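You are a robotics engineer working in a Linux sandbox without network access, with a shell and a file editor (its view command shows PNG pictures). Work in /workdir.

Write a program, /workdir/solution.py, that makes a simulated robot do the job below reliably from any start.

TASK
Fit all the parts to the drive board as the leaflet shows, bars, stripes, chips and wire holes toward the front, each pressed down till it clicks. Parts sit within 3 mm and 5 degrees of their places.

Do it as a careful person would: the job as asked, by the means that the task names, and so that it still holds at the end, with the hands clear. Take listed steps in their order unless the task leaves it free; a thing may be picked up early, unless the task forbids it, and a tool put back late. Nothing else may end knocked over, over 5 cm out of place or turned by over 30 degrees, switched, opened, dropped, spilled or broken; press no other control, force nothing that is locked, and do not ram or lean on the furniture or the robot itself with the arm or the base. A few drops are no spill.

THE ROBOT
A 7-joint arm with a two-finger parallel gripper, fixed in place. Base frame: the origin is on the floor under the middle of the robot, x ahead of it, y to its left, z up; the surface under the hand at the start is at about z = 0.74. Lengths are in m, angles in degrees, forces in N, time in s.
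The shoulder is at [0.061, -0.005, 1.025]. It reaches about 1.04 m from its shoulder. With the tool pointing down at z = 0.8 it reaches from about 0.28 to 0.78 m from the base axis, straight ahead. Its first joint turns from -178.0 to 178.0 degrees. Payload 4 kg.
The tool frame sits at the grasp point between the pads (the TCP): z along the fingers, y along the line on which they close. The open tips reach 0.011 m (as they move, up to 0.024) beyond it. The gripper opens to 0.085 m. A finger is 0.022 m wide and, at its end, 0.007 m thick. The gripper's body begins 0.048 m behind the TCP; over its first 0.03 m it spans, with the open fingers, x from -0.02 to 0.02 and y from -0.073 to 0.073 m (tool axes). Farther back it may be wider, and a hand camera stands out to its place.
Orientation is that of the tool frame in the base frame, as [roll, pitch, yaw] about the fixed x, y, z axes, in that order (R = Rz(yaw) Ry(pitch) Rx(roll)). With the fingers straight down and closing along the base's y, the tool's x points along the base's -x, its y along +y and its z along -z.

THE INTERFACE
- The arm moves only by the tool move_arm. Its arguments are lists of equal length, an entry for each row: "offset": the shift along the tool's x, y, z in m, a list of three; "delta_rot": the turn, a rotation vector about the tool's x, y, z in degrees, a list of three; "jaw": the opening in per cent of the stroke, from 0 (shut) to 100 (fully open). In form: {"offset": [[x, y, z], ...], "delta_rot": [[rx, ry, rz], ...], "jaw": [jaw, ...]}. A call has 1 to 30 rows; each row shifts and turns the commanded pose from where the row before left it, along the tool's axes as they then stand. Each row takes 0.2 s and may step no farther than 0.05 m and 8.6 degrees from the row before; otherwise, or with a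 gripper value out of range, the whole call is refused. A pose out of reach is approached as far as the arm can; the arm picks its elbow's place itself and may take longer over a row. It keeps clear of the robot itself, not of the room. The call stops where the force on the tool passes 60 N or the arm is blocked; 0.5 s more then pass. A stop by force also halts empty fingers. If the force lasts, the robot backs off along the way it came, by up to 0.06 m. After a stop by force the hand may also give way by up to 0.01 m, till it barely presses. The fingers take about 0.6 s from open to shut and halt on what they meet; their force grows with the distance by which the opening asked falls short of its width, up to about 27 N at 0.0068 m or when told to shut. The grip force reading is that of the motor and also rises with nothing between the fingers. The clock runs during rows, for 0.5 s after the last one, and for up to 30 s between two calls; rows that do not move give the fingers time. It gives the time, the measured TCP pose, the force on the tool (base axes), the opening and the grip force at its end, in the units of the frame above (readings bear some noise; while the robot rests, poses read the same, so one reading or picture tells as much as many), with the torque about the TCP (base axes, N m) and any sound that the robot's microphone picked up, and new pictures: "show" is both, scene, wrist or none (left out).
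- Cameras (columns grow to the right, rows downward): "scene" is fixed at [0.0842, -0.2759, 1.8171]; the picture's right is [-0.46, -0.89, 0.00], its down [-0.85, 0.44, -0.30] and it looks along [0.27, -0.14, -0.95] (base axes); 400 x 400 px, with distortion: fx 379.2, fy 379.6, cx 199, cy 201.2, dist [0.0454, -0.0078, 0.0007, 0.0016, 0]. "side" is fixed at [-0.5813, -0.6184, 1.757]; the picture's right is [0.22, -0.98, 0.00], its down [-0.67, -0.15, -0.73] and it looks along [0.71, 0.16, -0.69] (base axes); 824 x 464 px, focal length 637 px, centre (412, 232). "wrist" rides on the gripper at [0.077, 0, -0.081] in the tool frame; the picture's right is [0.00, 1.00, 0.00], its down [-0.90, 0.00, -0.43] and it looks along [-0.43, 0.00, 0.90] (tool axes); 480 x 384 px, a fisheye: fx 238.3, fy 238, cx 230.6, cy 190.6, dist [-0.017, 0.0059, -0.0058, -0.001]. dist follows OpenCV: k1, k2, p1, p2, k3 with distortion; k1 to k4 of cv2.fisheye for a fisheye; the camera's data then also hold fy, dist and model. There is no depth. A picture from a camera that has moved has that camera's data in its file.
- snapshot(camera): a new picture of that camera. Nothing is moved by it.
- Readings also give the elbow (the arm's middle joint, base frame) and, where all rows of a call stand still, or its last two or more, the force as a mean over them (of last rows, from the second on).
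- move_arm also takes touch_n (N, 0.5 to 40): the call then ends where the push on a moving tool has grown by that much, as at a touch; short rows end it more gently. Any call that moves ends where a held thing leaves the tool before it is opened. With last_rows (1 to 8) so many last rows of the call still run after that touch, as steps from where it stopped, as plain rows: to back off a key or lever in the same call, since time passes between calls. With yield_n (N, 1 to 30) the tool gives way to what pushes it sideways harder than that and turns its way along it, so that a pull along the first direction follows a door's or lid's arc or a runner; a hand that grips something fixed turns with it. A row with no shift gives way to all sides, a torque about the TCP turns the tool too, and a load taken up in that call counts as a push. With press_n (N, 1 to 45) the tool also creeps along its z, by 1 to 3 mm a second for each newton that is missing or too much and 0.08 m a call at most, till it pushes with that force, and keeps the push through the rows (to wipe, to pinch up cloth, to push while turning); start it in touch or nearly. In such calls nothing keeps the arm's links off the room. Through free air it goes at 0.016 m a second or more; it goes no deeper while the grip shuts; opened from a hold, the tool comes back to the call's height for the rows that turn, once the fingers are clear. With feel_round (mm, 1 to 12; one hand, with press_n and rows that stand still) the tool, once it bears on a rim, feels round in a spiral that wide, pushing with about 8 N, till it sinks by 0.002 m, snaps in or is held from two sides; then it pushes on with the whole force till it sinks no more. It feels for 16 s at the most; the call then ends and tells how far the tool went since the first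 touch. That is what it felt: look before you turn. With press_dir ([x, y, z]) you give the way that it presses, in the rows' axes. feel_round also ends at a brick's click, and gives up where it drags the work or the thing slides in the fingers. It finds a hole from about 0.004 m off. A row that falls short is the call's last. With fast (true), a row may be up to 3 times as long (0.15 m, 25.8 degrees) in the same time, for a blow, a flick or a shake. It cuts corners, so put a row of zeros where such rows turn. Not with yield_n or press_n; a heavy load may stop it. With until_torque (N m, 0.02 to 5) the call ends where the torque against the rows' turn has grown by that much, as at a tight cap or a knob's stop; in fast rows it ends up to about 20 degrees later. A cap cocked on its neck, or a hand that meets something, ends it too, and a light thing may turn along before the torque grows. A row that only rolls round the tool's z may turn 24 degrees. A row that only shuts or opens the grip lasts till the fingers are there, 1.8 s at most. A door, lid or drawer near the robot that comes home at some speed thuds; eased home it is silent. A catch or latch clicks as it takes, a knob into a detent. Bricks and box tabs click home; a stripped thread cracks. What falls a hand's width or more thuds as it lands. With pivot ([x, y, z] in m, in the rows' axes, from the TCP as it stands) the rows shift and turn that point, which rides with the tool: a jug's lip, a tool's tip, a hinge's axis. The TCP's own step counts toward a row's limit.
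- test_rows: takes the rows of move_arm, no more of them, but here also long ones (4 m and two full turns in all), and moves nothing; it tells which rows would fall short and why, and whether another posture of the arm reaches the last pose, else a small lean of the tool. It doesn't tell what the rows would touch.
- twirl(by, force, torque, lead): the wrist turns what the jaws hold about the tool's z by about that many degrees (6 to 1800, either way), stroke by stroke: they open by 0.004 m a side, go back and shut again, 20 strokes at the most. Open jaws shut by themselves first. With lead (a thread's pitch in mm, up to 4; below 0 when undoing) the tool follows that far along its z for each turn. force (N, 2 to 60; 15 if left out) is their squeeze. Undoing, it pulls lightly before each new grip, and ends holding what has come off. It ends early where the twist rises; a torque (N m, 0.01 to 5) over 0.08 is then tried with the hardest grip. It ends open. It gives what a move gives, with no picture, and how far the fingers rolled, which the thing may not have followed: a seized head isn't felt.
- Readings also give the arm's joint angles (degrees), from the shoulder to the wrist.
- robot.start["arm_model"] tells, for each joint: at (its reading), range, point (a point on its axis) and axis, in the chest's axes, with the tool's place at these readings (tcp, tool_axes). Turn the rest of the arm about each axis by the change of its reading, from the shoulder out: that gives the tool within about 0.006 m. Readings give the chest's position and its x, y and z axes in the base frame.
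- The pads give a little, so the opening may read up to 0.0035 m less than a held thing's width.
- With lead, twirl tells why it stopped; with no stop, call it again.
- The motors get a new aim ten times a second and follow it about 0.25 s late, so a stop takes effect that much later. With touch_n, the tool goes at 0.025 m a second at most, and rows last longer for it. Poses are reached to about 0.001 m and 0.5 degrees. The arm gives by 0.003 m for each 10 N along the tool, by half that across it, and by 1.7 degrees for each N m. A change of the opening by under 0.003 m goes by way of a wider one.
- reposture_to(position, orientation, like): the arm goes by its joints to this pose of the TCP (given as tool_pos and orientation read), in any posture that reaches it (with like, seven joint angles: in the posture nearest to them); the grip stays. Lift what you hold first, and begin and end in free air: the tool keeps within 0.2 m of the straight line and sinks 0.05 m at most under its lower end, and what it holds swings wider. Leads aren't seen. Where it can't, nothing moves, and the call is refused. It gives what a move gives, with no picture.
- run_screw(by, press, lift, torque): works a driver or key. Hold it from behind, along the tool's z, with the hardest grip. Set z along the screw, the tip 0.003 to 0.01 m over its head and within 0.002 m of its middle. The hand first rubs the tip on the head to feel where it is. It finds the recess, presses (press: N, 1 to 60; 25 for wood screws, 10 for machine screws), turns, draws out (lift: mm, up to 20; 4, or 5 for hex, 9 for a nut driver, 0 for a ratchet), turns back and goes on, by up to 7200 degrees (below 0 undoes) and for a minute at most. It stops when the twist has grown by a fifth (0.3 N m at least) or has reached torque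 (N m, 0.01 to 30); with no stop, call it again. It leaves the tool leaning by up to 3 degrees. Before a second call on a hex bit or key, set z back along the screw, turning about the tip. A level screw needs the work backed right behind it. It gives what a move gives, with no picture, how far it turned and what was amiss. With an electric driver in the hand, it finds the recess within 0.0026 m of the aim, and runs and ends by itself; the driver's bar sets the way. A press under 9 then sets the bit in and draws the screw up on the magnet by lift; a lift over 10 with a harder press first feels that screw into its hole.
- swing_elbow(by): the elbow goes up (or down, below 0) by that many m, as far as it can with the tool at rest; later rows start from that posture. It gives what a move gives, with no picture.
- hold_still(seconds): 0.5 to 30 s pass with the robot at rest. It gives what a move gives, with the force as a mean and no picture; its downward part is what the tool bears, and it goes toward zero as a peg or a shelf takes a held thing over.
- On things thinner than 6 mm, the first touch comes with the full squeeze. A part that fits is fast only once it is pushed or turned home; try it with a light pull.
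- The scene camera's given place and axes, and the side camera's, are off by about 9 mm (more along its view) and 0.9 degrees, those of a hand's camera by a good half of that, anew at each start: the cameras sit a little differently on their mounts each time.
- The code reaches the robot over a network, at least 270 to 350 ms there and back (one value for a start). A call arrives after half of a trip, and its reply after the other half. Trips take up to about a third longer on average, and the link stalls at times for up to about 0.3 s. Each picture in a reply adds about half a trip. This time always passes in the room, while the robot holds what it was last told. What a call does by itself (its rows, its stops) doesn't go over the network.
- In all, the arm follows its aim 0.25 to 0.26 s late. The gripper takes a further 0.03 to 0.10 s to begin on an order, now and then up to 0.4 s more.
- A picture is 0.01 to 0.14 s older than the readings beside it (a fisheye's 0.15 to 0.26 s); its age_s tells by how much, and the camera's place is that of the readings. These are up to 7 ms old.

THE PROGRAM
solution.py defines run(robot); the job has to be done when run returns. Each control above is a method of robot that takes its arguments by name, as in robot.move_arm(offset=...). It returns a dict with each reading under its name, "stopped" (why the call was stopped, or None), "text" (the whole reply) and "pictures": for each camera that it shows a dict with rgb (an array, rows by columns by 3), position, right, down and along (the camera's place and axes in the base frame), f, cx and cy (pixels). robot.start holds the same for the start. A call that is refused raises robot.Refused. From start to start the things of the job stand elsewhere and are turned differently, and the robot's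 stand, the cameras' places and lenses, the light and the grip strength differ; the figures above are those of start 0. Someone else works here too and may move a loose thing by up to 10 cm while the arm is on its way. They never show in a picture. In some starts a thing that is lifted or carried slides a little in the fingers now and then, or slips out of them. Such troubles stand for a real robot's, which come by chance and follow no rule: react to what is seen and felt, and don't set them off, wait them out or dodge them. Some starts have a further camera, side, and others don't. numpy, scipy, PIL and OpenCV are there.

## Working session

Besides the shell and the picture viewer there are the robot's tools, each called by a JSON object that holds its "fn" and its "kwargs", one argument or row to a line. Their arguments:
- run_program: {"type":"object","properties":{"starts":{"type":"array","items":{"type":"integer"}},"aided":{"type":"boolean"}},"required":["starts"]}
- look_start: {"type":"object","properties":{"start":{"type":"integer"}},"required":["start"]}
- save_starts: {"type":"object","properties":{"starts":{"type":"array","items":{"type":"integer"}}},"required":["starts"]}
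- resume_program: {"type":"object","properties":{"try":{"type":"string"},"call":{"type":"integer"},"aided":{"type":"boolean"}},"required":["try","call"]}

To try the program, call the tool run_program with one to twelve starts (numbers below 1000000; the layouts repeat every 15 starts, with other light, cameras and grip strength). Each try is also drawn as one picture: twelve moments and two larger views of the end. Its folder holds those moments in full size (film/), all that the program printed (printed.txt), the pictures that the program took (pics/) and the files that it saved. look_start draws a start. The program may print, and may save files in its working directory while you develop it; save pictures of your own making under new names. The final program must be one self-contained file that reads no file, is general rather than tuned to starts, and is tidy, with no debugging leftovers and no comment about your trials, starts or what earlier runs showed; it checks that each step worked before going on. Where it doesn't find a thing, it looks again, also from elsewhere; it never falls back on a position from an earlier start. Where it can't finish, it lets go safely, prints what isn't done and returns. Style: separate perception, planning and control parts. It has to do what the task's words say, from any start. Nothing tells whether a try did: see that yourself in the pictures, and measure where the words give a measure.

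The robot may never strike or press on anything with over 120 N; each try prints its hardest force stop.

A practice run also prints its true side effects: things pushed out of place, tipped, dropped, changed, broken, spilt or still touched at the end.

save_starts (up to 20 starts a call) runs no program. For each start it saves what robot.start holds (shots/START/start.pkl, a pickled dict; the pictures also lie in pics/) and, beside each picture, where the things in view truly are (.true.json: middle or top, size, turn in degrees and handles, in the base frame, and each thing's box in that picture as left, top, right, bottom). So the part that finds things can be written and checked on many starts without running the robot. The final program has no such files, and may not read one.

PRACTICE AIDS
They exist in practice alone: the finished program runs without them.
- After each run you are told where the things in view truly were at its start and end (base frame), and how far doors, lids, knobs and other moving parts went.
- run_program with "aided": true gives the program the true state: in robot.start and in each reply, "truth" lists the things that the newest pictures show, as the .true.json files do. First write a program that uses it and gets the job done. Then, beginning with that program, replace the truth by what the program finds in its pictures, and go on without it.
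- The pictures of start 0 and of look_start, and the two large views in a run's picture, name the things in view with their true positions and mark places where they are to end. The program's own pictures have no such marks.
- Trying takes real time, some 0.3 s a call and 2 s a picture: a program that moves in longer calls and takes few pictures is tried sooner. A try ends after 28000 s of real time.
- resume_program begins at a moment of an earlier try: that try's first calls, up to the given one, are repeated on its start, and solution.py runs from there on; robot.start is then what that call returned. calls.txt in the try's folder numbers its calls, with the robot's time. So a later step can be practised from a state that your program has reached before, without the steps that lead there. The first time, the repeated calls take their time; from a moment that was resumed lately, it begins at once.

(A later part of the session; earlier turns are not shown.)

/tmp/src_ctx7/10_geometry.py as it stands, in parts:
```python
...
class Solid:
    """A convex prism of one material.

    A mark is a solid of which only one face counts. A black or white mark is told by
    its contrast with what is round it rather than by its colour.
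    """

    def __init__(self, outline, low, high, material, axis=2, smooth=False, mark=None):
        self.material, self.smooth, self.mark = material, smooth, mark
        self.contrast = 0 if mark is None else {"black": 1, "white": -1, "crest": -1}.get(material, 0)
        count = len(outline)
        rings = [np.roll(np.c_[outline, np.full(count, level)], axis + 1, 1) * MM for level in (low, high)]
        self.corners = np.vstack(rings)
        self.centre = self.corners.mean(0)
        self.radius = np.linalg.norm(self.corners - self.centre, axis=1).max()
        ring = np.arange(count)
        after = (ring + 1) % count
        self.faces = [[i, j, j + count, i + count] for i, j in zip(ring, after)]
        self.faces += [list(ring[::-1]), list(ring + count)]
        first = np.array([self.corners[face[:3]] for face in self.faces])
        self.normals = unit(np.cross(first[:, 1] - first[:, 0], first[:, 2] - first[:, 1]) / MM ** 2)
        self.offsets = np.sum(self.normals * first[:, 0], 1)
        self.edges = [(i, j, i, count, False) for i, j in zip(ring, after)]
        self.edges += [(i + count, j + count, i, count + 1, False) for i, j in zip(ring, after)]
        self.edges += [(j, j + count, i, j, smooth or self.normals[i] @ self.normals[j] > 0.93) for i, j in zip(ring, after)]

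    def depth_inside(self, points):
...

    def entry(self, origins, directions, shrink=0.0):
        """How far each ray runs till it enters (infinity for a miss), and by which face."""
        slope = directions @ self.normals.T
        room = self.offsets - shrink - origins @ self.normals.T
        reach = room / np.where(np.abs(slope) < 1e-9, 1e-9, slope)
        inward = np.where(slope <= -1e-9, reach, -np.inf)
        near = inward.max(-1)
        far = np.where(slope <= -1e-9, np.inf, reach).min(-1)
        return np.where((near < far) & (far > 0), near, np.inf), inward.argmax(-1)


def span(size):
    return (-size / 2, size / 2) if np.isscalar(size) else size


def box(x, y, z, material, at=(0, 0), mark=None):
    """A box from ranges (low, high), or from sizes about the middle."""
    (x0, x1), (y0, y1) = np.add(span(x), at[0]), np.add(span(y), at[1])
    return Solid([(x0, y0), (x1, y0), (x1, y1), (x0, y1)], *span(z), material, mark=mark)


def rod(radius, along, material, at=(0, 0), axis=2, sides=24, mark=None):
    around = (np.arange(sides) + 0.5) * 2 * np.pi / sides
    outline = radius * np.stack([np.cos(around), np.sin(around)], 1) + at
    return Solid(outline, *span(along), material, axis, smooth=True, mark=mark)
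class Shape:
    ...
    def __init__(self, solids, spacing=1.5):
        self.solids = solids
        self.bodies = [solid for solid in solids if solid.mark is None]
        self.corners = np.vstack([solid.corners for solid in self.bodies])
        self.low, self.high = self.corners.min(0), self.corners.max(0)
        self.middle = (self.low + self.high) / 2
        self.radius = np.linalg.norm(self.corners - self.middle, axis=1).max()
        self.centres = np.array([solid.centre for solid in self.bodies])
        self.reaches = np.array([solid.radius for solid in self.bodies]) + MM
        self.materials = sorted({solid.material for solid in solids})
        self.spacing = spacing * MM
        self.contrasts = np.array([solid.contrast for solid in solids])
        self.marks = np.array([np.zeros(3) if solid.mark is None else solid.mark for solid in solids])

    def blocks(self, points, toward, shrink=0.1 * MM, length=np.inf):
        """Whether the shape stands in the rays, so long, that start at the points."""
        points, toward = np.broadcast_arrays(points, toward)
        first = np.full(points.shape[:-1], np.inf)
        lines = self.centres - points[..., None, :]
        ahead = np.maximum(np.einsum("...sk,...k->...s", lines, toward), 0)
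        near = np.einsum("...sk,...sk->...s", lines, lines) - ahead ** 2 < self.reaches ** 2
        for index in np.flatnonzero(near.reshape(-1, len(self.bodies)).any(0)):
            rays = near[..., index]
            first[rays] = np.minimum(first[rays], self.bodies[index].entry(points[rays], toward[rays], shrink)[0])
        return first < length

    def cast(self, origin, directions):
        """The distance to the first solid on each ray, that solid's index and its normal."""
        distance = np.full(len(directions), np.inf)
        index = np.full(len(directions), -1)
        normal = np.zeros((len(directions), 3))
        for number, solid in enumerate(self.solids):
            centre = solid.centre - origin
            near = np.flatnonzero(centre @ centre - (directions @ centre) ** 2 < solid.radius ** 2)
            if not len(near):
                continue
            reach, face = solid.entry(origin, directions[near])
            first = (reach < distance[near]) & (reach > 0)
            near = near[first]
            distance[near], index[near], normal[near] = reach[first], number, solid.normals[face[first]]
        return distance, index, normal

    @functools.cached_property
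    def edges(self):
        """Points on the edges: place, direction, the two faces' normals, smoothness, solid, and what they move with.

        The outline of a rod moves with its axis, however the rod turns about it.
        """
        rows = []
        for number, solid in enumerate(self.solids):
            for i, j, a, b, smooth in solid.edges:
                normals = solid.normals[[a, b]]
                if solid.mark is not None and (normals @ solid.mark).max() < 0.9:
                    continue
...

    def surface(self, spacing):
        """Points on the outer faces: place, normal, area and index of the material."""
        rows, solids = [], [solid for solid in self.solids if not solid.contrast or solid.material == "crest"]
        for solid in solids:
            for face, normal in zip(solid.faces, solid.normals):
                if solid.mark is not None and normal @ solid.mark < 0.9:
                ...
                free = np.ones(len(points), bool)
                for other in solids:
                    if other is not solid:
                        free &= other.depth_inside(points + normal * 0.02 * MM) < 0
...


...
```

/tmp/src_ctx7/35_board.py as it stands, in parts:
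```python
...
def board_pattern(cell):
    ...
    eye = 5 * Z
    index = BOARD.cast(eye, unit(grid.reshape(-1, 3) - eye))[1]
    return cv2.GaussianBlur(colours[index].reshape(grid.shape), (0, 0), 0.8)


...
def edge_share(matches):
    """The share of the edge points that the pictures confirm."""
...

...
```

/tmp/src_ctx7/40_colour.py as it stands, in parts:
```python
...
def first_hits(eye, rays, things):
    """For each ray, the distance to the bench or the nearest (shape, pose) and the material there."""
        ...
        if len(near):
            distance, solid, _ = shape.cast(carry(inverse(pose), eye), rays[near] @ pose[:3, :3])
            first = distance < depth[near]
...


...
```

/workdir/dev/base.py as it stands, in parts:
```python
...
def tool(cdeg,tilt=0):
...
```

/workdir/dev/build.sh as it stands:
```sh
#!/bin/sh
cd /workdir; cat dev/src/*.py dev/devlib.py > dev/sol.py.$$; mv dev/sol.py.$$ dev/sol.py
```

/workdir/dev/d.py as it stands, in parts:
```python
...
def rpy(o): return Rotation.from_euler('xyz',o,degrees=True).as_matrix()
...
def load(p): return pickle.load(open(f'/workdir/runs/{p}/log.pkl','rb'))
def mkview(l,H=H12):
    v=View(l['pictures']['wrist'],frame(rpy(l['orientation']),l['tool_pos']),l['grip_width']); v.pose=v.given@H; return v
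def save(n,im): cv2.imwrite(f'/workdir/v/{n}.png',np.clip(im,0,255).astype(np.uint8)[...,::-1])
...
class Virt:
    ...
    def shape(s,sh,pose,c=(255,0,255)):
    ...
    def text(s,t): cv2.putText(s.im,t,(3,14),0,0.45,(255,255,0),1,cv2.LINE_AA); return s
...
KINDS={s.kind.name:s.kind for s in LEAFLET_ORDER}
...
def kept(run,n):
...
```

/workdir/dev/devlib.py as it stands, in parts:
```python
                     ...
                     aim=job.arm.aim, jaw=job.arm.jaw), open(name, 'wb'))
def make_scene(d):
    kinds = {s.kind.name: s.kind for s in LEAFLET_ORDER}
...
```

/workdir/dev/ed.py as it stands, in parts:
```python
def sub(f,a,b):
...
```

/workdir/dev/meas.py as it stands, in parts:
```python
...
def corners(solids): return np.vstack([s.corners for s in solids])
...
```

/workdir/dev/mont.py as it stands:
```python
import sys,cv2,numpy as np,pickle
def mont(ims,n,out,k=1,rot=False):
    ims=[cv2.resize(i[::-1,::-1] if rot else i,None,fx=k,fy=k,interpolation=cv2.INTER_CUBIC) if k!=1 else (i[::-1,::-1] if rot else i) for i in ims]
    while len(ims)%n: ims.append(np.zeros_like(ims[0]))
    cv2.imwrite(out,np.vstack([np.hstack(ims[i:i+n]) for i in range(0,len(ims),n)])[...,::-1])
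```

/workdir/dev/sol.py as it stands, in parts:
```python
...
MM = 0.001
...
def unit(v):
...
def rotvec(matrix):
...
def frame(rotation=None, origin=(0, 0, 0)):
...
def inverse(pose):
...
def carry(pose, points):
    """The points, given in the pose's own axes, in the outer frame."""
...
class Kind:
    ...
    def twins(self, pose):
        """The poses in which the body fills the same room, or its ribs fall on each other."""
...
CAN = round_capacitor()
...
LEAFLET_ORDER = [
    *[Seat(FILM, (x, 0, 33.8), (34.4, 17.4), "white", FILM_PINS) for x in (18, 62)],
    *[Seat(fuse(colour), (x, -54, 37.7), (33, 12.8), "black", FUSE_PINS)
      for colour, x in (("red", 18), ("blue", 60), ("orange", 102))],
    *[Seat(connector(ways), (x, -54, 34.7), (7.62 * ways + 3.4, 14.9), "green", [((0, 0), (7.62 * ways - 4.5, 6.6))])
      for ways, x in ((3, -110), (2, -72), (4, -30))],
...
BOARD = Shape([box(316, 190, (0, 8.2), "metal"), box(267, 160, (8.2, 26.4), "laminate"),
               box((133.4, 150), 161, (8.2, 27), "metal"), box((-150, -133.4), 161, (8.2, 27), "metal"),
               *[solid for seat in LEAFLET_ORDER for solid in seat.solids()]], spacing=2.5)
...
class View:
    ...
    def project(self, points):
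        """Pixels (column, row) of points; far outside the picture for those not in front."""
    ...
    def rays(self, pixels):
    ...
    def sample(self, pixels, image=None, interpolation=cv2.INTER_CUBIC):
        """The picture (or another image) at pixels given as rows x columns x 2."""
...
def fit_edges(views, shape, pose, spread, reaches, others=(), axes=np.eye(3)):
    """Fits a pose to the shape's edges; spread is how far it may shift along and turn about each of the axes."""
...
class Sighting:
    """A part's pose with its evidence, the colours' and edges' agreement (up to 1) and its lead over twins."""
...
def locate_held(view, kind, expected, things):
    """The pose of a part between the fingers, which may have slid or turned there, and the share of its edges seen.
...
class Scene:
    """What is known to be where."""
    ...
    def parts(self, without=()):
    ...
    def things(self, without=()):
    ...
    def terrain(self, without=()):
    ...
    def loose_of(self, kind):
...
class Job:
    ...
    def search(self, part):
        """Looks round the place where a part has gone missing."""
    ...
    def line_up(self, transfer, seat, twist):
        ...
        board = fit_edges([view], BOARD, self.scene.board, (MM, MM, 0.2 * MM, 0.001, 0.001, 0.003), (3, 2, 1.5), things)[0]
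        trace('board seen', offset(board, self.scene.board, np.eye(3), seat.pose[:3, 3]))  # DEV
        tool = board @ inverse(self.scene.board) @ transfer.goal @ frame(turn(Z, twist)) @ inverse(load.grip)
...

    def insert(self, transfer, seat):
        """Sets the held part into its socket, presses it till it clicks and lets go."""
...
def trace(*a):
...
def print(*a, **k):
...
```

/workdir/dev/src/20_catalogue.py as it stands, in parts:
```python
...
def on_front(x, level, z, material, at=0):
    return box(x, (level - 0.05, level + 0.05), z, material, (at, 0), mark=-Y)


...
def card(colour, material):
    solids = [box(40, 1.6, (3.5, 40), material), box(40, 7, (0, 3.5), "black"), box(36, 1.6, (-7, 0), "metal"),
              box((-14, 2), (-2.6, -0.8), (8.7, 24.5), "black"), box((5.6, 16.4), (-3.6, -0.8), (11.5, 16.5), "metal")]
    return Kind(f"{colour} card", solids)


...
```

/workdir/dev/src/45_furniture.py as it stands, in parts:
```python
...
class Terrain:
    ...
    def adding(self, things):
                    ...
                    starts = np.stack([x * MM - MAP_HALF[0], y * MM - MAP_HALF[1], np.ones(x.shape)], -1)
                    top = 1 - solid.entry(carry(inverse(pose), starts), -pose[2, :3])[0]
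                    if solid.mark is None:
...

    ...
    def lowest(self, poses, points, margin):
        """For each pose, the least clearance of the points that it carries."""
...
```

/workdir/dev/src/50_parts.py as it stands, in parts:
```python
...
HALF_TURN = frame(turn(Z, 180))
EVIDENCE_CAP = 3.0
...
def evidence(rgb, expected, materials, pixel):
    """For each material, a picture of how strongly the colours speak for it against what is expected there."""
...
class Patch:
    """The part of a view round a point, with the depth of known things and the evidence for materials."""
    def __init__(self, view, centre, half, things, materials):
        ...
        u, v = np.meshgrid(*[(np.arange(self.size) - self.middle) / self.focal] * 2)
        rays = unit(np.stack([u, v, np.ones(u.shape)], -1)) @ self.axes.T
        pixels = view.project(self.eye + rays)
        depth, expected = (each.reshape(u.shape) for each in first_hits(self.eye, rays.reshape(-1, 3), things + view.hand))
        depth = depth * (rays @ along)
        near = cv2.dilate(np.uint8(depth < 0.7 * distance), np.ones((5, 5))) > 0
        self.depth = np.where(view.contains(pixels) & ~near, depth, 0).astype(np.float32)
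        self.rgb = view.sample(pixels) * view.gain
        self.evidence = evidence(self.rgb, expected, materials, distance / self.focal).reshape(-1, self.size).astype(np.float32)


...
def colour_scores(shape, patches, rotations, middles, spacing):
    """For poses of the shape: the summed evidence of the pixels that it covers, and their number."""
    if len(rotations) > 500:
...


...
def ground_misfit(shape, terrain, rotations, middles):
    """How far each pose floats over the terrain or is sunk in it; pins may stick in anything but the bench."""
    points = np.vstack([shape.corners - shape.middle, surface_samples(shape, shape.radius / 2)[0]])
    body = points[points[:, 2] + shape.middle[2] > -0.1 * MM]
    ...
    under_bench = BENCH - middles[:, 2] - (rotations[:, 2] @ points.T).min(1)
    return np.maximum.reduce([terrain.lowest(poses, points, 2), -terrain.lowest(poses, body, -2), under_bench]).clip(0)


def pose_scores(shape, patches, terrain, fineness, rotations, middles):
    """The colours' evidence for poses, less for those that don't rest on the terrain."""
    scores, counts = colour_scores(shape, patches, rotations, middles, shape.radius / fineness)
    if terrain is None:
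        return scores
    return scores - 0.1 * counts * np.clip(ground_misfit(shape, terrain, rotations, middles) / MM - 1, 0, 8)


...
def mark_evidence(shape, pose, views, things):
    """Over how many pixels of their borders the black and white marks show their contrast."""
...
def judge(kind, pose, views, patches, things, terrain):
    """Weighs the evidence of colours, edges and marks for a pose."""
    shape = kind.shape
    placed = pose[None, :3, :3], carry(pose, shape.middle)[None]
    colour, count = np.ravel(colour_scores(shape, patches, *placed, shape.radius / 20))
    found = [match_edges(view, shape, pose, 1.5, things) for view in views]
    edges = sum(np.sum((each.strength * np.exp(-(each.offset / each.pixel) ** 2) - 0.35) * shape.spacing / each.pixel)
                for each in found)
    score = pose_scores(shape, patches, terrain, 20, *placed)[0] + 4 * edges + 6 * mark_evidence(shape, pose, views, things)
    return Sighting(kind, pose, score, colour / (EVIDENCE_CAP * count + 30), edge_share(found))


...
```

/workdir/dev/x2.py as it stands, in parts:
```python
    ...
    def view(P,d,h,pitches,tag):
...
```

View /workdir/v/a.png

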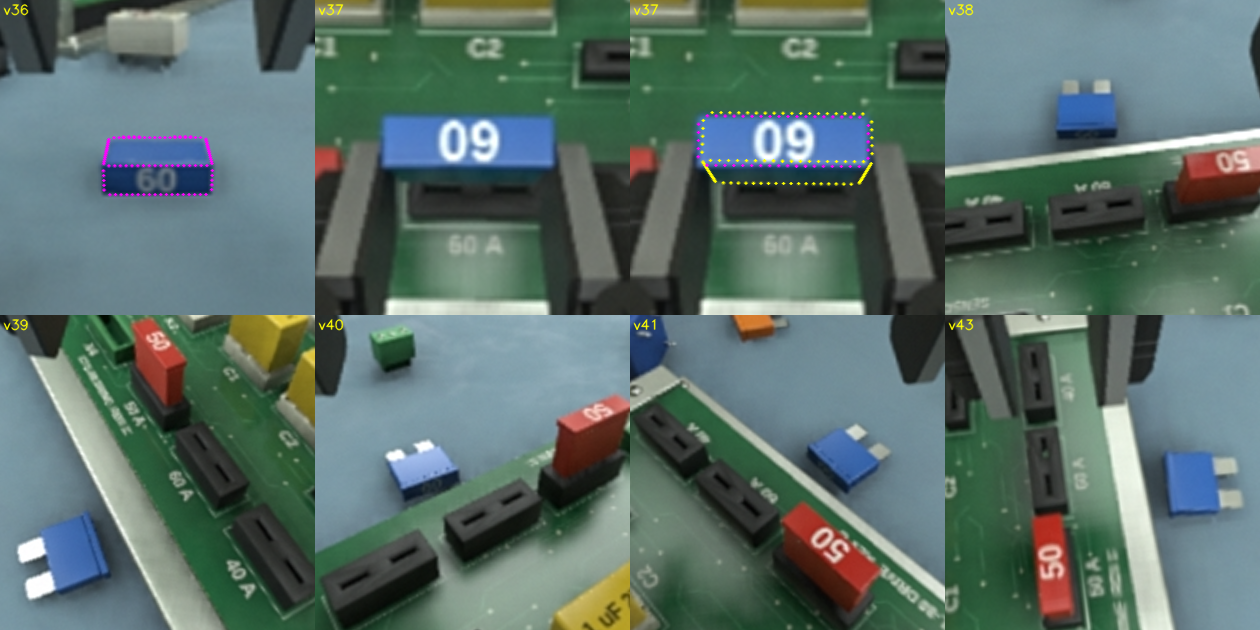

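```bash
cd /workdir; cat > dev/s3.py <<'E'
import sys,re,glob,numpy as np
def vecs(l): return [np.array([float(x) for x in m.split()]) for m in re.findall(r'\[([-\d. ]+)\]',l)]
n=0
for f in sorted(glob.glob('/workdir/runs/%s*/trace.txt'%sys.argv[1])):
    L=open(f).read().splitlines(); plan=''
    for i,l in enumerate(L):
        if ' plan ' in l: plan=l.split(' plan ')[1].split(' gaps')[0]
        if ' held0 ' in l:
            n+=1
            a=vecs(l); b=vecs(L[i+1])
            if np.abs(np.r_[b[0]]).max()>2.0 or abs(b[1][1])>3:
                out=''
                for m in L[i+2:i+9]:
                    if ' down ' in m: out+=' down %s'%vecs(m)[0]
                    if ' pressed ' in m: out+=' pressed %s %s'%(vecs(m)[0],'CLICK' if 'True' in m else 'no'); break
                    if 'Setback' in m: out+=m.split('Setback')[1][:50]; break
                    if ' put ' in m: out+=' put %s'%vecs(m)[0]; break
                    if ' held0' in m: break
                print(f.split('/')[3][9:],l.split()[2],plan,'|',l.split()[4],'->',L[i+1].split()[4],b[0][:2],b[1][1],'|',out)
print(n)
E
python3 dev/s3.py 018_ | cut -c1-190
```

```text
16 v37 blue fuse x w28 lean -45>45 | 0.52 -> 0.73 [ 2.7 -0.6] 12.0 |  down [-0.3 -0.5 11.8] pressed [-2.1  4.1  0.9] no
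16 v133 relay y w22 lean 8>8 | 0.49 -> 0.64 [-2.4 -0.3] 0.8 |  down [-0.1  0.2  7.3] pressed [-0.2  0.3  1.5] CLICK
17 v38 red fuse x w28 lean 60>-30 | 0.60 -> 0.76 [0.5 1.2] -5.9 |  down [ 0.1 -2.2 11.2] pressed [ 0.4  0.8 -0.3] CLICK
17 v48 orange fuse x w28 lean 45>-45 | 0.43 -> 0.59 [-0.6  0.1] -11.9 | : the orange fuse has slid too far in the fingers.
17 v82 relay x w22 lean -30>-30 | 0.25 -> 0.51 [-0.2 -0.4] 11.7 |  put [-1.5 -0.1  1.3]
19 v18 film capacitor x w32 lean 0>-0 | 0.43 -> 0.70 [-1.8  1.9] -12.2 |  put [0.8 1.1 2.6]
19 v22 film capacitor x w32 lean 60>-30 | 0.53 -> 0.72 [-1.4  0.7] 6.0 |  down [0.1 1.2 7.8] pressed [-0.5  1.1  0.2] CLICK
19 v27 film capacitor x w32 lean 0>-0 | 0.45 -> 0.62 [-2.4  1.9] 0.4 |  put [-0.5  0.4  1.2]
19 v40 red fuse x w28 lean 60>-30 | 0.66 -> 0.78 [-0.3  0.3] -5.9 |  down [ 0.2  0.8 10.8] pressed [-1.5  1.  -0.7] CLICK
19 v53 orange fuse x w28 lean 53>-38 | 0.57 -> 0.76 [ 0.2 -0.1] -5.9 |  down [0.  0.3 8. ] pressed [-2.9  1.5  0.1] CLICK
19 v99 relay x w22 lean -47>45 | 0.29 -> 0.71 [ 1.1 -0.9] 12.0 |  put [-1.4 -0.4  0.7]
19 v133 round capacitor y w24 lean 8>8 | 0.22 -> 0.65 [-2.3  1.2] 0.1 |  down [ 0.1 -0.2  6.5] pressed [ 0.3 -0.1  1.3] CLICK
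20 v37 film capacitor x w32 lean 0>0 | 0.55 -> 0.80 [-0.3 -0.8] 5.8 |  put [ 0.1 -0.1  0. ]
20 v106 relay x w22 lean 45>-45 | 0.63 -> 0.78 [0.8 1.2] 5.9 |  down [-0.5  0.6  6.6] pressed [-2.6  2.3 -0.6] no
20 v122 relay x w22 lean 52>-38 | 0.49 -> 0.62 [1.8 1.1] 5.5 |  down [-0.7  0.5  8.2] pressed [-1.   0.9  1.1] CLICK
21 v107 relay y w22 lean -0>0 | 0.43 -> 0.56 [-2.2 -0.7] 0.6 |  down [0.1 0.3 6.9] pressed [-0.   0.4  1.8] CLICK
21 v139 ring inductor x w32 lean 8>6 | 0.19 -> 0.38 [ 5.7 -0.3] -0.0 |  put [ 0.  -0.1 15.6]
21 v154 heat sink y w29 lean 27>45 | 0.22 -> 0.68 [ 4.7 -0.7] 0.1 |  down [ 0.6 -0.3  6.6] pressed [0.5 1.1 1.7] no
22 v27 film capacitor x w32 lean 7>8 | 0.59 -> 0.77 [1.3 0.9] 5.5 |  put [0.6 0.1 0.2]
22 v37 film capacitor x w32 lean 7>8 | 0.58 -> 0.73 [1.3 1. ] 5.5 |  put [0.7 0.3 0.5]
22 v41 film capacitor x w32 lean 52>-38 | 0.59 -> 0.73 [0.7 1.4] 6.0 |  down [-0.7  0.4  5.1] pressed [-1.5  0.2  0.1] CLICK
22 v46 red fuse x w28 lean -2>8 | 0.58 -> 0.71 [0.5 1.1] 5.8 |  put [-0.1 -0.7  1.7]
22 v50 red fuse x w28 lean 60>-30 | 0.56 -> 0.70 [-0.1 -0.4] -6.2 |  down [ 0.3 -0.1 11.4] pressed [-0.8  0.2  0.4] CLICK
22 v60 blue fuse x w28 lean 60>-30 | 0.48 -> 0.65 [-0.3 -0.3] -6.1 |  down [ 0.4  0.4 12.2] pressed [-0.1  0.4  0.8] CLICK
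22 v85 4-way connector y w15 lean 22>23 | 0.37 -> 0.50 [-2.2  1.2] 0.1 |  down [-0.6  0.1  6.6] pressed [-0.4  0.5  0.1] CLICK
22 v96 relay x w22 lean -23>-23 | 0.36 -> 0.57 [-1.1 -0. ] 17.4 | : the relay has slid too far in the fingers.
25 v18 film capacitor x w32 lean -36>30 | 0.58 -> 0.71 [-1.6  1.1] -6.0 |  down [ 0.7 -0.7  6.9] pressed [-2.7  2.7  0.3] CLICK
25 v135 2-way connector y w15 lean -7>-8 | 0.35 -> 0.50 [-0.2  1.1] 5.7 |  down [0.5 0.9 8.2] pressed [2.7 2.1 1.6] CLICK
27 v18 film capacitor x w32 lean 0>-0 | 0.41 -> 0.60 [1.7 1.6] -17.6 |  put [0.2 0.2 4.9]
27 v31 film capacitor x w32 lean 60>-30 | 0.60 -> 0.72 [-0.9 -0.8] 6.6 |  down [ 0.4 -0.4  7.6] pressed [4.7 0.  1.4] no
27 v168 relay y w22 lean 0>0 | 0.51 -> 0.65 [-2.1  0.2] 0.7 |  down [-0.1  0.3  8.5] pressed [ 0.6 -0.1  1.3] CLICK
27 v183 relay y w22 lean 60>-30 | 0.42 -> 0.56 [-2.6  0.7] 0.3 |  down [-0.1  1.8  7.5] pressed [-0.4  1.2  0.1] CLICK
29 v48 blue fuse x w28 lean 60>-30 | 0.54 -> 0.66 [-0.4  0.4] -6.0 | : the blue fuse has slid too far in the fingers.
29 v56 blue fuse x w28 lean 60>-30 | 0.49 -> 0.66 [-1.3  1.1] -6.1 |  down [ 0.2 -0.1 12. ] pressed [ 0.1 -0.9  0.1] CLICK
29 v66 orange fuse x w28 lean 59>-30 | 0.51 -> 0.71 [-1.6  1.1] -6.2 |  down [ 0.4 -0.5 12.4] pressed [ 0.3 -1.2  0.5] CLICK
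29 v79 2-way connector y w15 lean 8>8 | 0.40 -> 0.59 [-0.4 -1. ] 6.0 |  down [-0.5  1.2  6.8] pressed [-0.4  1.7  1.6] CLICK
29 v103 relay x w22 lean -30>60 | 0.48 -> 0.66 [ 0.4 -0.1] 4.7 |  put [-0.3  1.3  1.3]
29 v113 red card y w2 lean 0>0 | 0.29 -> 0.45 [-2.4  0.7] 6.0 |  down [0.3 0.8 7.5] pressed [-2.2 -2.3  3.7] no
238
```

```bash
cd /workdir/dev; export OMP_NUM_THREADS=1; cat > h3.py <<'E'
from d import *
import re
# collect insertions that clicked at the first press: view, kind, seat, tool pose at click
out=[]
for f in sorted(glob.glob('/workdir/runs/018_*/trace.txt')):
    run=f.split('/')[3]; L=open(f).read().splitlines(); R={int(l.split()[0]):l for l in open(f.replace('trace','replies')) if l[0].isdigit()}
    def pose(c):
        g=lambda k: eval(re.search(k+r': (\[[^\]]*\])',R[c]).group(1)); return frame(rpy(g('orientation')),g('tool_pos'))
    for i,l in enumerate(L):
        if ' ===== ' in l and 'end' not in l: seat=int(l.split()[4])
        if ' plan ' in l: plan=l.split(' plan ')[1].split(' gaps')[0]
        if ' board seen' in l:
            n=int(l.split()[2][1:]); down=None
            for m in L[i+1:i+14]:
                if ' down ' in m: down=pose(int(m.split()[1][1:]))
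                if 'heard: snap' in m or 'heard: click' in m:
                    out.append((run,n,seat,plan,pose(int(m.split()[1][1:])),down)); break
                if 'held0' in m or 'Setback' in m: break
pickle.dump(out,open('/workdir/v/ins.pkl','wb')); print(len(out))
E
python3 h3.py 2>&1 | tail -3
cat > h4.py <<'E'
from d import *
sol.trace=lambda *a: None
def residual(v,sc,seat,grip,act):
    k=seat.kind; things=[*sc.parts(),(k.shape,v.tool@grip)]
    board=fit_edges([v],BOARD,sc.board,(MM,MM,0.2*MM,0.001,0.001,0.003),(3,2,1.5),things)[0]
    p=inverse(board@seat.pose)@act@grip
    # in the frame: across (tool x, level), closing (tool y), up
    e=(board@seat.pose)[:3,:3]@p[:3,3]; y=act[:3,1]; x=unit(np.cross(y,Z))*np.sign(np.cross(y,Z)@act[:3,0])
    return np.array([e@x,e@y,e[2]])/MM
if __name__=='__main__':
  rows=[]
  for run,n,s,plan,act,down in pickle.load(open('/workdir/v/ins.pkl','rb')):
    v=kept(run,n); d=v.scene; seat=LEAFLET_ORDER[s]; k=seat.kind
    sc=Scene(d['board'],ground=1,loose=[Sighting(KINDS[a],b,0,1,1) for a,b in d['loose']],fitted=[LEAFLET_ORDER[i] for i in d['fitted']])
    g0=d['load'][1]; q,share=locate_held(v,k,v.tool@g0,sc.things()); g1=inverse(v.tool)@q if share>.45 else g0
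    rows.append((run[9:],n,plan,residual(v,sc,seat,g0,act),residual(v,sc,seat,g1,act),rotvec(g1[:3,:3]@g0[:3,:3].T)[1]))
  pickle.dump(rows,open('/workdir/v/ins_res.pkl','wb'))
  A=np.array([r[3] for r in rows]); B=np.array([r[4] for r in rows])
  print('prior',A.mean(0),A.std(0),'fit',B.mean(0),B.std(0))
  np.set_printoptions(precision=1)
  for r in rows:
    if abs(r[5])>3 or max(np.abs(r[3][:2]).max(),np.abs(r[4][:2]).max())>2.3: print(*r[:5],round(r[5]))
E
time python3 h4.py 2>&1 | tail -60
```

```text
169
prior [ 0.191 -0.059  0.824] [1.197 0.778 0.871] fit [0.    0.059 0.907] [1.038 0.473 0.863]
16 28 red fuse x w28 lean 60>-30 [-2.5  0.1  1.5] [-2.3  0.1  0.5] 0
16 155 purple card y w2 lean -0>0 [3.9 0.2 1.2] [2.8 0.2 1.9] 0
17 38 red fuse x w28 lean 60>-30 [-0.9 -1.7  0.8] [-1.3 -0.6  0.3] -6
17 86 relay y w22 lean -3>0 [-2.4 -0.   0.6] [-1.8  0.5  0.1] 0
19 22 film capacitor x w32 lean 60>-30 [ 0.2 -0.3 -0.4] [0.7 0.4 0.9] 6
19 40 red fuse x w28 lean 60>-30 [-1.8  0.1 -0.5] [-2.5  0.3 -0.2] -6
19 53 orange fuse x w28 lean 53>-38 [ 2.1 -0.6  1.1] [ 1.5 -0.8  0.8] -6
19 108 red card y w2 lean 0>0 [2.5 1.  0.9] [ 1.7 -0.1  1.4] 0
20 122 relay x w22 lean 52>-38 [ 0.  -0.9  3.9] [1.2 0.2 2. ] 5
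21 42 red fuse x w28 lean 60>-30 [-2.5  0.4 -1.5] [-2.3  0.4 -2.6] 0
22 41 film capacitor x w32 lean 52>-38 [-0.6 -1.1  1.9] [0.4 0.3 1. ] 6
22 50 red fuse x w28 lean 60>-30 [-0.9  0.1  1. ] [-1.8 -0.3  1. ] -6
22 60 blue fuse x w28 lean 60>-30 [-0.2  0.4  1.2] [-1.1  0.1  1.4] -6
25 18 film capacitor x w32 lean -36>30 [-0.5 -0.9  0.8] [-3.   0.2  0.7] -6
25 135 2-way connector y w15 lean -7>-8 [ 3.  -0.8  1.8] [3.3 0.4 1.9] 6
27 210 power module x w36 lean 36>-15 [2.7 1.3 4.4] [2.9 1.3 4. ] 0
29 56 blue fuse x w28 lean 60>-30 [ 0.2 -0.7 -0.2] [-1.1  0.4  0.8] -6
29 66 orange fuse x w28 lean 59>-30 [0.1 0.2 0. ] [-1.2  1.3  1.5] -6
29 79 2-way connector y w15 lean 8>8 [1.9 0.3 1.9] [ 2.  -0.7  2.1] 6
29 89 relay y w22 lean -0>0 [-3.2 -0.9  0.3] [-2.9  0.3  0.1] 1
29 157 transformer y w37 lean 0>-0 [2.9 0.8 1.6] [2.  0.4 2.4] -1
real	2m32.198s
user	2m29.158s
sys	0m0.164s
```

```bash
cd /workdir/dev; export OMP_NUM_THREADS=1; cat > h5.py <<'E'
from d import *
sol.trace=lambda *a: None
ims=[]
for r,n in eval(sys.argv[1]):
    v=kept('018_start%d'%r,n); d=v.scene; k=KINDS[d['load'][0]]; p=v.tool@d['load'][1]
    sc=Scene(d['board'],ground=1,loose=[Sighting(KINDS[a],b,0,1,1) for a,b in d['loose']],fitted=[LEAFLET_ORDER[i] for i in d['fitted']])
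    q,share=locate_held(v,k,p,sc.things())
    ims.append(Virt(v,carry(p,k.shape.middle),.03,252).shape(k.shape,p,(255,255,0)).shape(k.shape,q).text('%d v%d'%(r,n)).im)
mont(ims,5,'/workdir/v/a.png')
E
python3 h5.py '[(17,48),(17,82),(19,18),(19,99),(19,133),(21,139),(21,154),(22,96),(27,18),(29,113),(29,48),(20,106),(27,31),(27,210),(29,89)]' 2>&1 | tail -3
```

```text
(no output)
```

View /workdir/v/a.png

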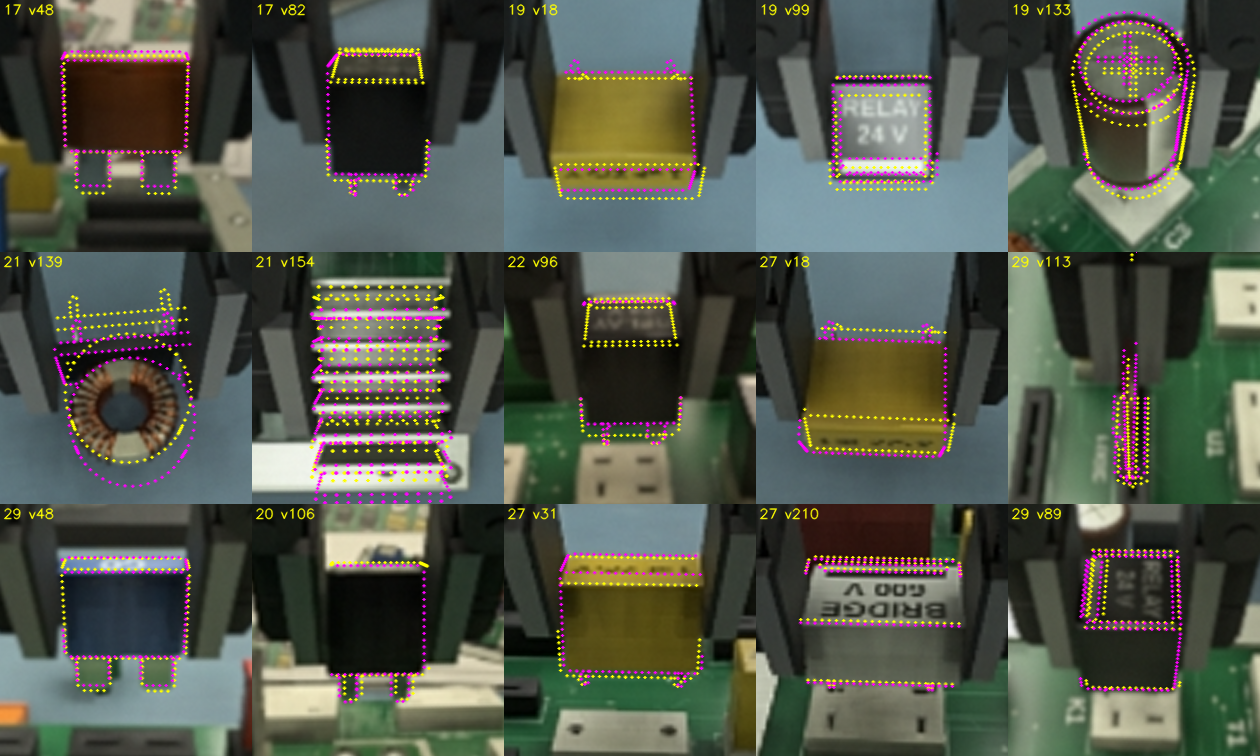

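```bash
cd /workdir; cp -r dev/src /tmp/src_ctx8
python3 - <<'E'
import sys; sys.path.insert(0,'dev')
from ed import *
sub('10_geometry.py','''        self.bodies = [solid for solid in solids if solid.mark is None]
''','''        self.bodies = [solid for solid in solids if solid.mark is None]
        self.painted = [solid for solid in solids if not solid.contrast or solid.material == "crest"]
''')
sub('10_geometry.py','''    def cast(self, origin, directions):
        """The distance to the first solid on each ray, that solid's index and its normal."""
        distance = np.full(len(directions), np.inf)
        index = np.full(len(directions), -1)
        normal = np.zeros((len(directions), 3))
        for number, solid in enumerate(self.solids):
            centre = solid.centre - origin
            near = np.flatnonzero(centre @ centre - (directions @ centre) ** 2 < solid.radius ** 2)
            if not len(near):
                continue
            reach, face = solid.entry(origin, directions[near])
            first = (reach < distance[near]) & (reach > 0)
            near = near[first]
            distance[near], index[near], normal[near] = reach[first], number, solid.normals[face[first]]
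        return distance, index, normal

''','')
sub('10_geometry.py','''        rows, solids = [], [solid for solid in self.solids if not solid.contrast or solid.material == "crest"]
        for solid in solids:
''','''        rows = []
        for solid in self.painted:
''')
sub('10_geometry.py','''                for other in solids:
                    if other is not solid:''','''                for other in self.painted:
                    if other is not solid:''')
sub('10_geometry.py','''        """How far each ray runs till it enters (infinity for a miss), and by which face."""''','''        """How far each ray runs till it enters (infinity for a miss)."""''')
sub('10_geometry.py','''        inward = np.where(slope <= -1e-9, reach, -np.inf)
        near = inward.max(-1)
''','''        near = np.where(slope <= -1e-9, reach, -np.inf).max(-1)
''')
sub('10_geometry.py','''near, np.inf), inward.argmax(-1)

''','''near, np.inf)


def cast(solids, origin, directions):
    """The distance to the first solid on each ray, and that solid's index."""
    distance, index = np.full(len(directions), np.inf), np.full(len(directions), -1)
    for number, solid in enumerate(solids):
        centre = solid.centre - origin
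        near = np.flatnonzero(centre @ centre - (directions @ centre) ** 2 < solid.radius ** 2)
        if len(near):
            reach = solid.entry(origin, directions[near])
            first = (reach < distance[near]) & (reach > 0)
            distance[near[first]], index[near[first]] = reach[first], number
    return distance, index

''')
sub('10_geometry.py','toward[rays], shrink)[0])','toward[rays], shrink))')
sub('45_furniture.py','-pose[2, :3])[0]','-pose[2, :3])')
sub('35_board.py','BOARD.cast(eye,','cast(BOARD.solids, eye,')
sub('40_colour.py','distance, solid, _ = shape.cast(carry','distance, solid = cast(shape.solids, carry')
sub('50_parts.py','''        rays = unit(np.stack([u, v, np.ones(u.shape)], -1)) @ self.axes.T
        pixels = view.project(self.eye + rays)
        depth, expected = (each.reshape(u.shape) for each in first_hits(self.eye, rays.reshape(-1, 3), things + view.hand))
''','''        rays = unit(np.stack([u, v, np.ones(u.shape)], -1)) @ self.axes.T
        self.rays, pixels = rays.reshape(-1, 3), view.project(self.eye + rays)
        depth, expected = (each.reshape(u.shape) for each in first_hits(self.eye, self.rays, things + view.hand))
''')
sub('50_parts.py','''        self.rgb = view.sample(pixels) * view.gain
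        self.evidence = evidence(self.rgb, expected, materials, distance / self.focal).reshape(-1, self.size).astype(np.float32)
''','''        pictures = evidence(view.sample(pixels) * view.gain, expected, materials, distance / self.focal)
        self.evidence = np.float32(pictures.reshape(-1, self.size))

    def covered(self, shape, pose):
        """The evidence of each pixel that the shape covers at a pose."""
        distance, solid = cast(shape.painted, carry(inverse(pose), self.eye), self.rays @ pose[:3, :3])
        seen = np.flatnonzero(distance * (self.rays @ self.axes[:, 2]) < self.depth.ravel() + 2 * MM)
        materials = np.array([shape.materials.index(each.material) for each in shape.painted])
        return self.evidence.reshape(-1, len(self.rays))[materials[solid[seen]], seen]
''')
sub('50_parts.py','''    """For poses of the shape: the summed evidence of the pixels that it covers, and their number."""''','''    """For many poses of the shape, roughly: the summed evidence of the pixels that it covers, and their number."""''')
sub('50_parts.py','''    """How far each pose floats over the terrain or is sunk in it; pins may stick in anything but the bench."""
''','''    """What each pixel of a pose costs for floating over the terrain or being sunk in it.

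    Pins may stick in anything but the bench.
    """
''')
sub('50_parts.py','''    return np.maximum.reduce([terrain.lowest(poses, points, 2), -terrain.lowest(poses, body, -2), under_bench]).clip(0)
''','''    misfit = np.maximum.reduce([terrain.lowest(poses, points, 2), -terrain.lowest(poses, body, -2), under_bench])
    return 0.1 * np.clip(misfit / MM - 1, 0, 8)
''')
sub('50_parts.py','''    if terrain is None:
        return scores
    return scores - 0.1 * counts * np.clip(ground_misfit(shape, terrain, rotations, middles) / MM - 1, 0, 8)
''','''    return scores - counts * ground_misfit(shape, terrain, rotations, middles)
''')
sub('50_parts.py','''    placed = pose[None, :3, :3], carry(pose, shape.middle)[None]
    colour, count = np.ravel(colour_scores(shape, patches, *placed, shape.radius / 20))
''','''    colours = np.hstack([patch.covered(shape, pose) for patch in patches])
''')
sub('50_parts.py','''    score = pose_scores(shape, patches, terrain, 20, *placed)[0] + 4 * edges + 6 * mark_evidence(shape, pose, views, things)
    return Sighting(kind, pose, score, colour / (EVIDENCE_CAP * count + 30), edge_share(found))
''','''    score = colours.sum() + 4 * edges + 6 * mark_evidence(shape, pose, views, things)
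    if terrain:
        score -= len(colours) * ground_misfit(shape, terrain, pose[None, :3, :3], carry(pose, shape.middle)[None])[0]
    return Sighting(kind, pose, score, colours.sum() / (EVIDENCE_CAP * len(colours) + 30), edge_share(found))
''')
E
grep -n "\.cast(\|\.entry(" dev/src/*.py | cut -c1-150
cd dev; export OMP_NUM_THREADS=1; cat > l1.py <<'E'
from d import *
import re
# leads of the true pose over its twins, per view, for picks that were followed by a click
def cases():
  for f in sorted(glob.glob('/workdir/runs/018_*/trace.txt')):
    run=f.split('/')[3]; L=open(f).read().splitlines()
    for i,l in enumerate(L):
        if ' plan ' in l and 'FINAL' in l:
            name=re.split(r' (x|y|z|rough) w',l.split(' plan ')[1])[0]; n=int(l.split()[2][1:]); ok=False
            for m in L[i+1:i+22]:
                if 'heard: snap' in m or 'heard: click' in m: ok=True; break
                if 'Setback' in m or ' plan ' in m: break
            cnt=int(re.search(r' (\d) at ',L[i-1]).group(1)) if ' see ' in L[i-1] else 2
            if ok: yield run,name,list(range(n-cnt+1,n+2))
def leads(run,name,ns):
    k=KINDS[name]; last=kept(run,ns[-1]); sc=make_scene(last.scene)
    part=min(sc.loose_of(k),key=lambda p:np.linalg.norm(p.middle-last.tool[:3,3]))
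    pose=part.pose@HALF_TURN if (run,name)==('018_start16','purple card') else part.pose
    things=sc.things(without=[part]); out=[]
    for n in ns:
        v=kept(run,n); P=[Patch(v,part.middle,k.shape.radius+.015,things,k.shape.materials)]
        T=k.twins(pose)[:1+(0 if k is CAN else 99)] if k is not CAN else k.twins(pose)[::3]
        out.append([judge(k,t,[v],P,things,None).score for t in T])
    out=np.array(out); out=out[:,:1]-out; top=np.array([t[:3,2]@pose[:3,2]<.9 for t in T]); front=~top&np.array([t[:3,0]@pose[:3,0]<.9 for t in T])
    return out,top,front
if __name__=='__main__':
    res={}
    for run,name,ns in cases():
        if len(sys.argv)>1 and not any(a in name for a in sys.argv[1:]): continue
        out,top,front=leads(run,name,ns); s=out[:-1].sum(0)
        res.setdefault(name if 'fuse' not in name else 'fuse',[]).append((s[top].min(),s[front].min() if front.any() else 9999,out[:,top].min(),out[:,front].min() if front.any() else 9999,run[9:],ns[0]))
    for name,r in res.items():
        print(name,len(r))
        for c,t in enumerate(('top','front','top1','front1')):
            r.sort(key=lambda e:e[c])
            if r[0][c]<9999: print('   ',t,' '.join('%d(%s:%d)'%(e[c],e[4],e[5]) for e in r[:4]),'median %d'%r[len(r)//2][c])
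E
sed -i 's/^def make_scene(d):/def make_scene(d):/' devlib.py; time python3 l1.py 2>&1 | tail -64
```

```text
dev/src/10_geometry.py:134:            reach = solid.entry(origin, directions[near])
dev/src/10_geometry.py:183:            first[rays] = np.minimum(first[rays], self.bodies[index].entry(points[rays], toward[rays], shrink))
dev/src/45_furniture.py:100:                    top = 1 - solid.entry(carry(inverse(pose), starts), -pose[2, :3])
film capacitor 18
    top 445(29:15) 482(16:15) 483(25:15) 500(16:20) median 631
    top1 0(25:15) 0(16:20) 132(29:15) 140(17:16) median 195
fuse 26
    top 3909(20:72) 4105(20:54) 4117(29:63) 4283(17:49) median 5140
    top1 660(20:72) 725(19:45) 946(16:96) 1065(17:40) median 1489
3-way connector 9
    top 845(19:55) 1111(25:124) 1172(17:54) 1237(21:61) median 1261
    front 201(16:101) 202(29:69) 335(17:54) 344(19:55) median 346
    top1 -26(27:143) 124(29:69) 142(21:61) 159(20:77) median 229
    front1 0(19:55) 0(27:143) 0(20:77) 0(25:124) median 0
2-way connector 9
    top 645(22:77) 857(20:83) 1098(19:67) 1530(29:74) median 1630
    front 235(22:77) 270(20:83) 273(25:129) 337(29:74) median 346
    top1 -99(29:74) -58(19:67) 19(16:106) 67(20:83) median 169
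    front1 0(25:129) 0(16:106) 0(29:74) 0(27:150) median 0
4-way connector 9
    top 1224(21:94) 1292(22:82) 1491(27:158) 1685(25:137) median 1708
    front 247(25:137) 251(22:82) 261(27:158) 289(16:113) median 376
    top1 -120(22:82) -83(16:113) 26(27:158) 160(19:74) median 161
    front1 0(16:113) 0(17:66) 0(20:89) 0(22:82) median 0
relay 26
    top 1537(27:180) 1779(20:118) 2057(19:80) 2068(27:165) median 2565
    front 335(20:118) 456(21:104) 552(21:99) 562(20:95) median 849
    top1 426(20:95) 451(27:180) 466(20:118) 533(21:111) median 776
    front1 33(20:118) 117(27:180) 121(27:170) 139(21:99) median 305
red card 9
    top 7676(27:190) 7991(19:105) 8441(29:110) 8798(16:135) median 9028
    front 228(29:110) 502(20:124) 898(27:190) 907(22:118) median 1709
    top1 1173(22:118) 1182(20:124) 1208(27:190) 1508(19:105) median 1534
    front1 -196(29:110) -41(17:105) -34(25:159) -31(22:118) median -15
purple card 9
    top 8923(19:110) 9862(20:130) 10425(27:196) 10942(22:123) median 11614
    front 306(19:110) 881(20:130) 930(16:152) 1662(22:123) median 2340
    top1 1319(19:110) 1354(29:117) 1573(27:196) 1633(20:130) median 1677
    front1 -35(29:117) -34(19:110) 145(17:111) 147(16:152) median 164
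ring inductor 9
    top 8782(29:127) 9365(21:140) 13430(16:157) 15555(22:129) median 17006
    top1 2538(21:140) 2642(29:127) 4425(20:135) 4557(22:129) median 4660
power module 9
    top 1045(27:207) 1350(19:120) 1421(20:140) 1446(29:132) median 1517
    front 496(27:207) 1233(19:120) 1293(21:146) 1293(20:140) median 1320
    top1 397(20:140) 462(27:207) 529(19:120) 603(29:132) median 647
    front1 201(27:207) 370(20:140) 476(19:120) 579(21:146) median 589
heat sink 9
    top 662(27:228) 4088(17:133) 8740(20:145) 9697(21:155) median 10796
    top1 -978(17:133) -467(27:228) 3664(21:155) 3749(25:181) median 3870
round capacitor 18
    top 1722(25:196) 7407(29:143) 7451(20:155) 8443(20:150) median 9694
    front 551(25:196) 748(20:150) 1208(19:135) 1224(29:148) median 2200
    top1 256(25:196) 1811(29:143) 2265(29:148) 2501(20:150) median 3016
    front1 6(20:150) 27(25:196) 113(29:143) 144(19:130) median 333
transformer 9
    front 572(25:201) 1021(27:244) 1031(21:171) 1064(19:142) median 1240
    top1 5882(25:201) 6768(19:142) 6909(20:160) 7587(22:155) median 7880
    front1 -4(25:201) 427(20:160) 435(16:200) 455(29:153) median 482
real	1m39.422s
user	1m32.604s
sys	0m6.236s
```

```bash
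cd /workdir; python3 - <<'E'
import sys; sys.path.insert(0,'dev')
from ed import *
sub('10_geometry.py','''    A mark is a solid of which only one face counts. A black or white mark is told by
    its contrast with what is round it rather than by its colour.
''','''    A mark is a solid of which only one face counts. A black or white mark is told by its
    contrast with what is round it, and a narrow one by that alone, as its colour is blurred.
''')
sub('10_geometry.py','''        self.radius = np.linalg.norm(self.corners - self.centre, axis=1).max()
        ring =''','''        self.radius = np.linalg.norm(self.corners - self.centre, axis=1).max()
        self.blurred = self.contrast and material != "crest" and min(cv2.minAreaRect(np.float32(outline))[1]) < 4
        ring =''')
sub('10_geometry.py','''if not solid.contrast or solid.material == "crest"]''','''if not solid.blurred]''')
sub('20_catalogue.py','''    return box(x, (level - 0.05, level + 0.05), z, material, (at, 0), mark=-Y)''','''    (x0, x1), (z0, z1) = np.add(span(x), at), span(z)
    return Solid([(z0, x0), (z1, x0), (z1, x1), (z0, x1)], level - 0.05, level + 0.05, material, axis=1, mark=-Y)''')
sub('20_catalogue.py','''              box((-14, 2), (-2.6, -0.8), (8.7, 24.5), "black"), box((5.6, 16.4), (-3.6, -0.8), (11.5, 16.5), "metal")]''',
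'''              box((-14, 2), (-2.6, -0.8), (8.7, 24.5), "black"), on_front((-14, 2), -2.6, (8.7, 24.5), "black"),
              box((5.6, 16.4), (-3.6, -0.8), (11.5, 16.5), "mirror")]''')
E
cd dev; export OMP_NUM_THREADS=1; python3 -c "
from d import *
for k in ('3-way connector','red card','heat sink','relay','round capacitor'):
  s=KINDS[k].shape; print(k,len(s.solids),len(s.painted),[ (np.round(x.corners.min(0)/MM,1).tolist(),np.round(x.corners.max(0)/MM,1).tolist(),bool((x.depth_inside(x.centre[None])>0)[0])) for x in s.solids if x.mark is not None][:2])
"; python3 l1.py connector card 2>&1 | tail -30
```

```text
3-way connector 8 5 [([-9.9, -7.6, 4.0], [-5.4, -7.4, 9.8], True), ([-9.1, -1.5, 16.0], [-6.1, 1.5, 16.0], True)]
red card 6 6 [([-14.0, -2.6, 8.7], [2.0, -2.6, 24.5], True)]
heat sink 32 32 [([-18.8, -14.0, 4.0], [18.8, 14.0, 4.0], True), ([-20.5, -14.5, 23.0], [-18.8, 14.5, 23.0], True)]
relay 7 6 [([-9.5, -9.5, 24.0], [9.5, 9.5, 24.0], True), ([-9.0, -9.1, 24.0], [9.0, -6.1, 24.1], True)]
round capacitor 7 5 [([-9.6, -9.6, 40.1], [9.6, 9.6, 40.3], True), ([-5.5, -5.5, 40.3], [5.5, 5.5, 40.4], True)]
3-way connector 9
    top 949(19:55) 1095(25:124) 1247(17:54) 1261(16:101) median 1519
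    front 165(25:124) 266(17:54) 422(19:55) 619(20:77) median 928
    top1 -49(27:143) 71(19:55) 124(29:69) 142(21:61) median 159
    front1 -140(20:77) -100(19:55) -39(17:54) -24(21:61) median -23
2-way connector 9
    top 833(22:77) 893(20:83) 1225(19:67) 1304(16:106) median 1662
    front -119(16:106) 114(21:89) 417(20:83) 601(17:59) median 818
    top1 -99(29:74) 19(16:106) 52(19:67) 67(20:83) median 104
    front1 -163(17:59) -97(16:106) -51(27:150) -17(29:74) median -10
4-way connector 9
    top 1144(21:94) 1292(22:82) 1658(27:158) 1685(25:137) median 1827
    front 25(29:81) 129(21:94) 616(20:89) 847(16:113) median 881
    top1 -120(22:82) -83(16:113) 20(17:66) 26(27:158) median 160
    front1 -243(27:158) -182(29:81) -162(17:66) -119(21:94) median -70
red card 9
    top 7569(27:190) 7989(19:105) 8481(29:110) 8786(16:135) median 8921
    front 290(29:110) 688(27:190) 691(20:124) 828(22:118) median 1702
    top1 1146(22:118) 1152(20:124) 1180(27:190) 1494(19:105) median 1520
    front1 -183(29:110) -84(22:118) -73(25:159) -55(21:116) median -47
purple card 9
    top 9025(19:110) 10048(20:130) 10455(27:196) 11064(22:123) median 12040
    front 407(19:110) 1140(20:130) 1356(16:152) 1727(22:123) median 2496
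    top1 1304(19:110) 1353(29:117) 1554(27:196) 1614(20:130) median 1657
    front1 -86(29:117) 17(19:110) 67(16:152) 81(27:196) median 122
```

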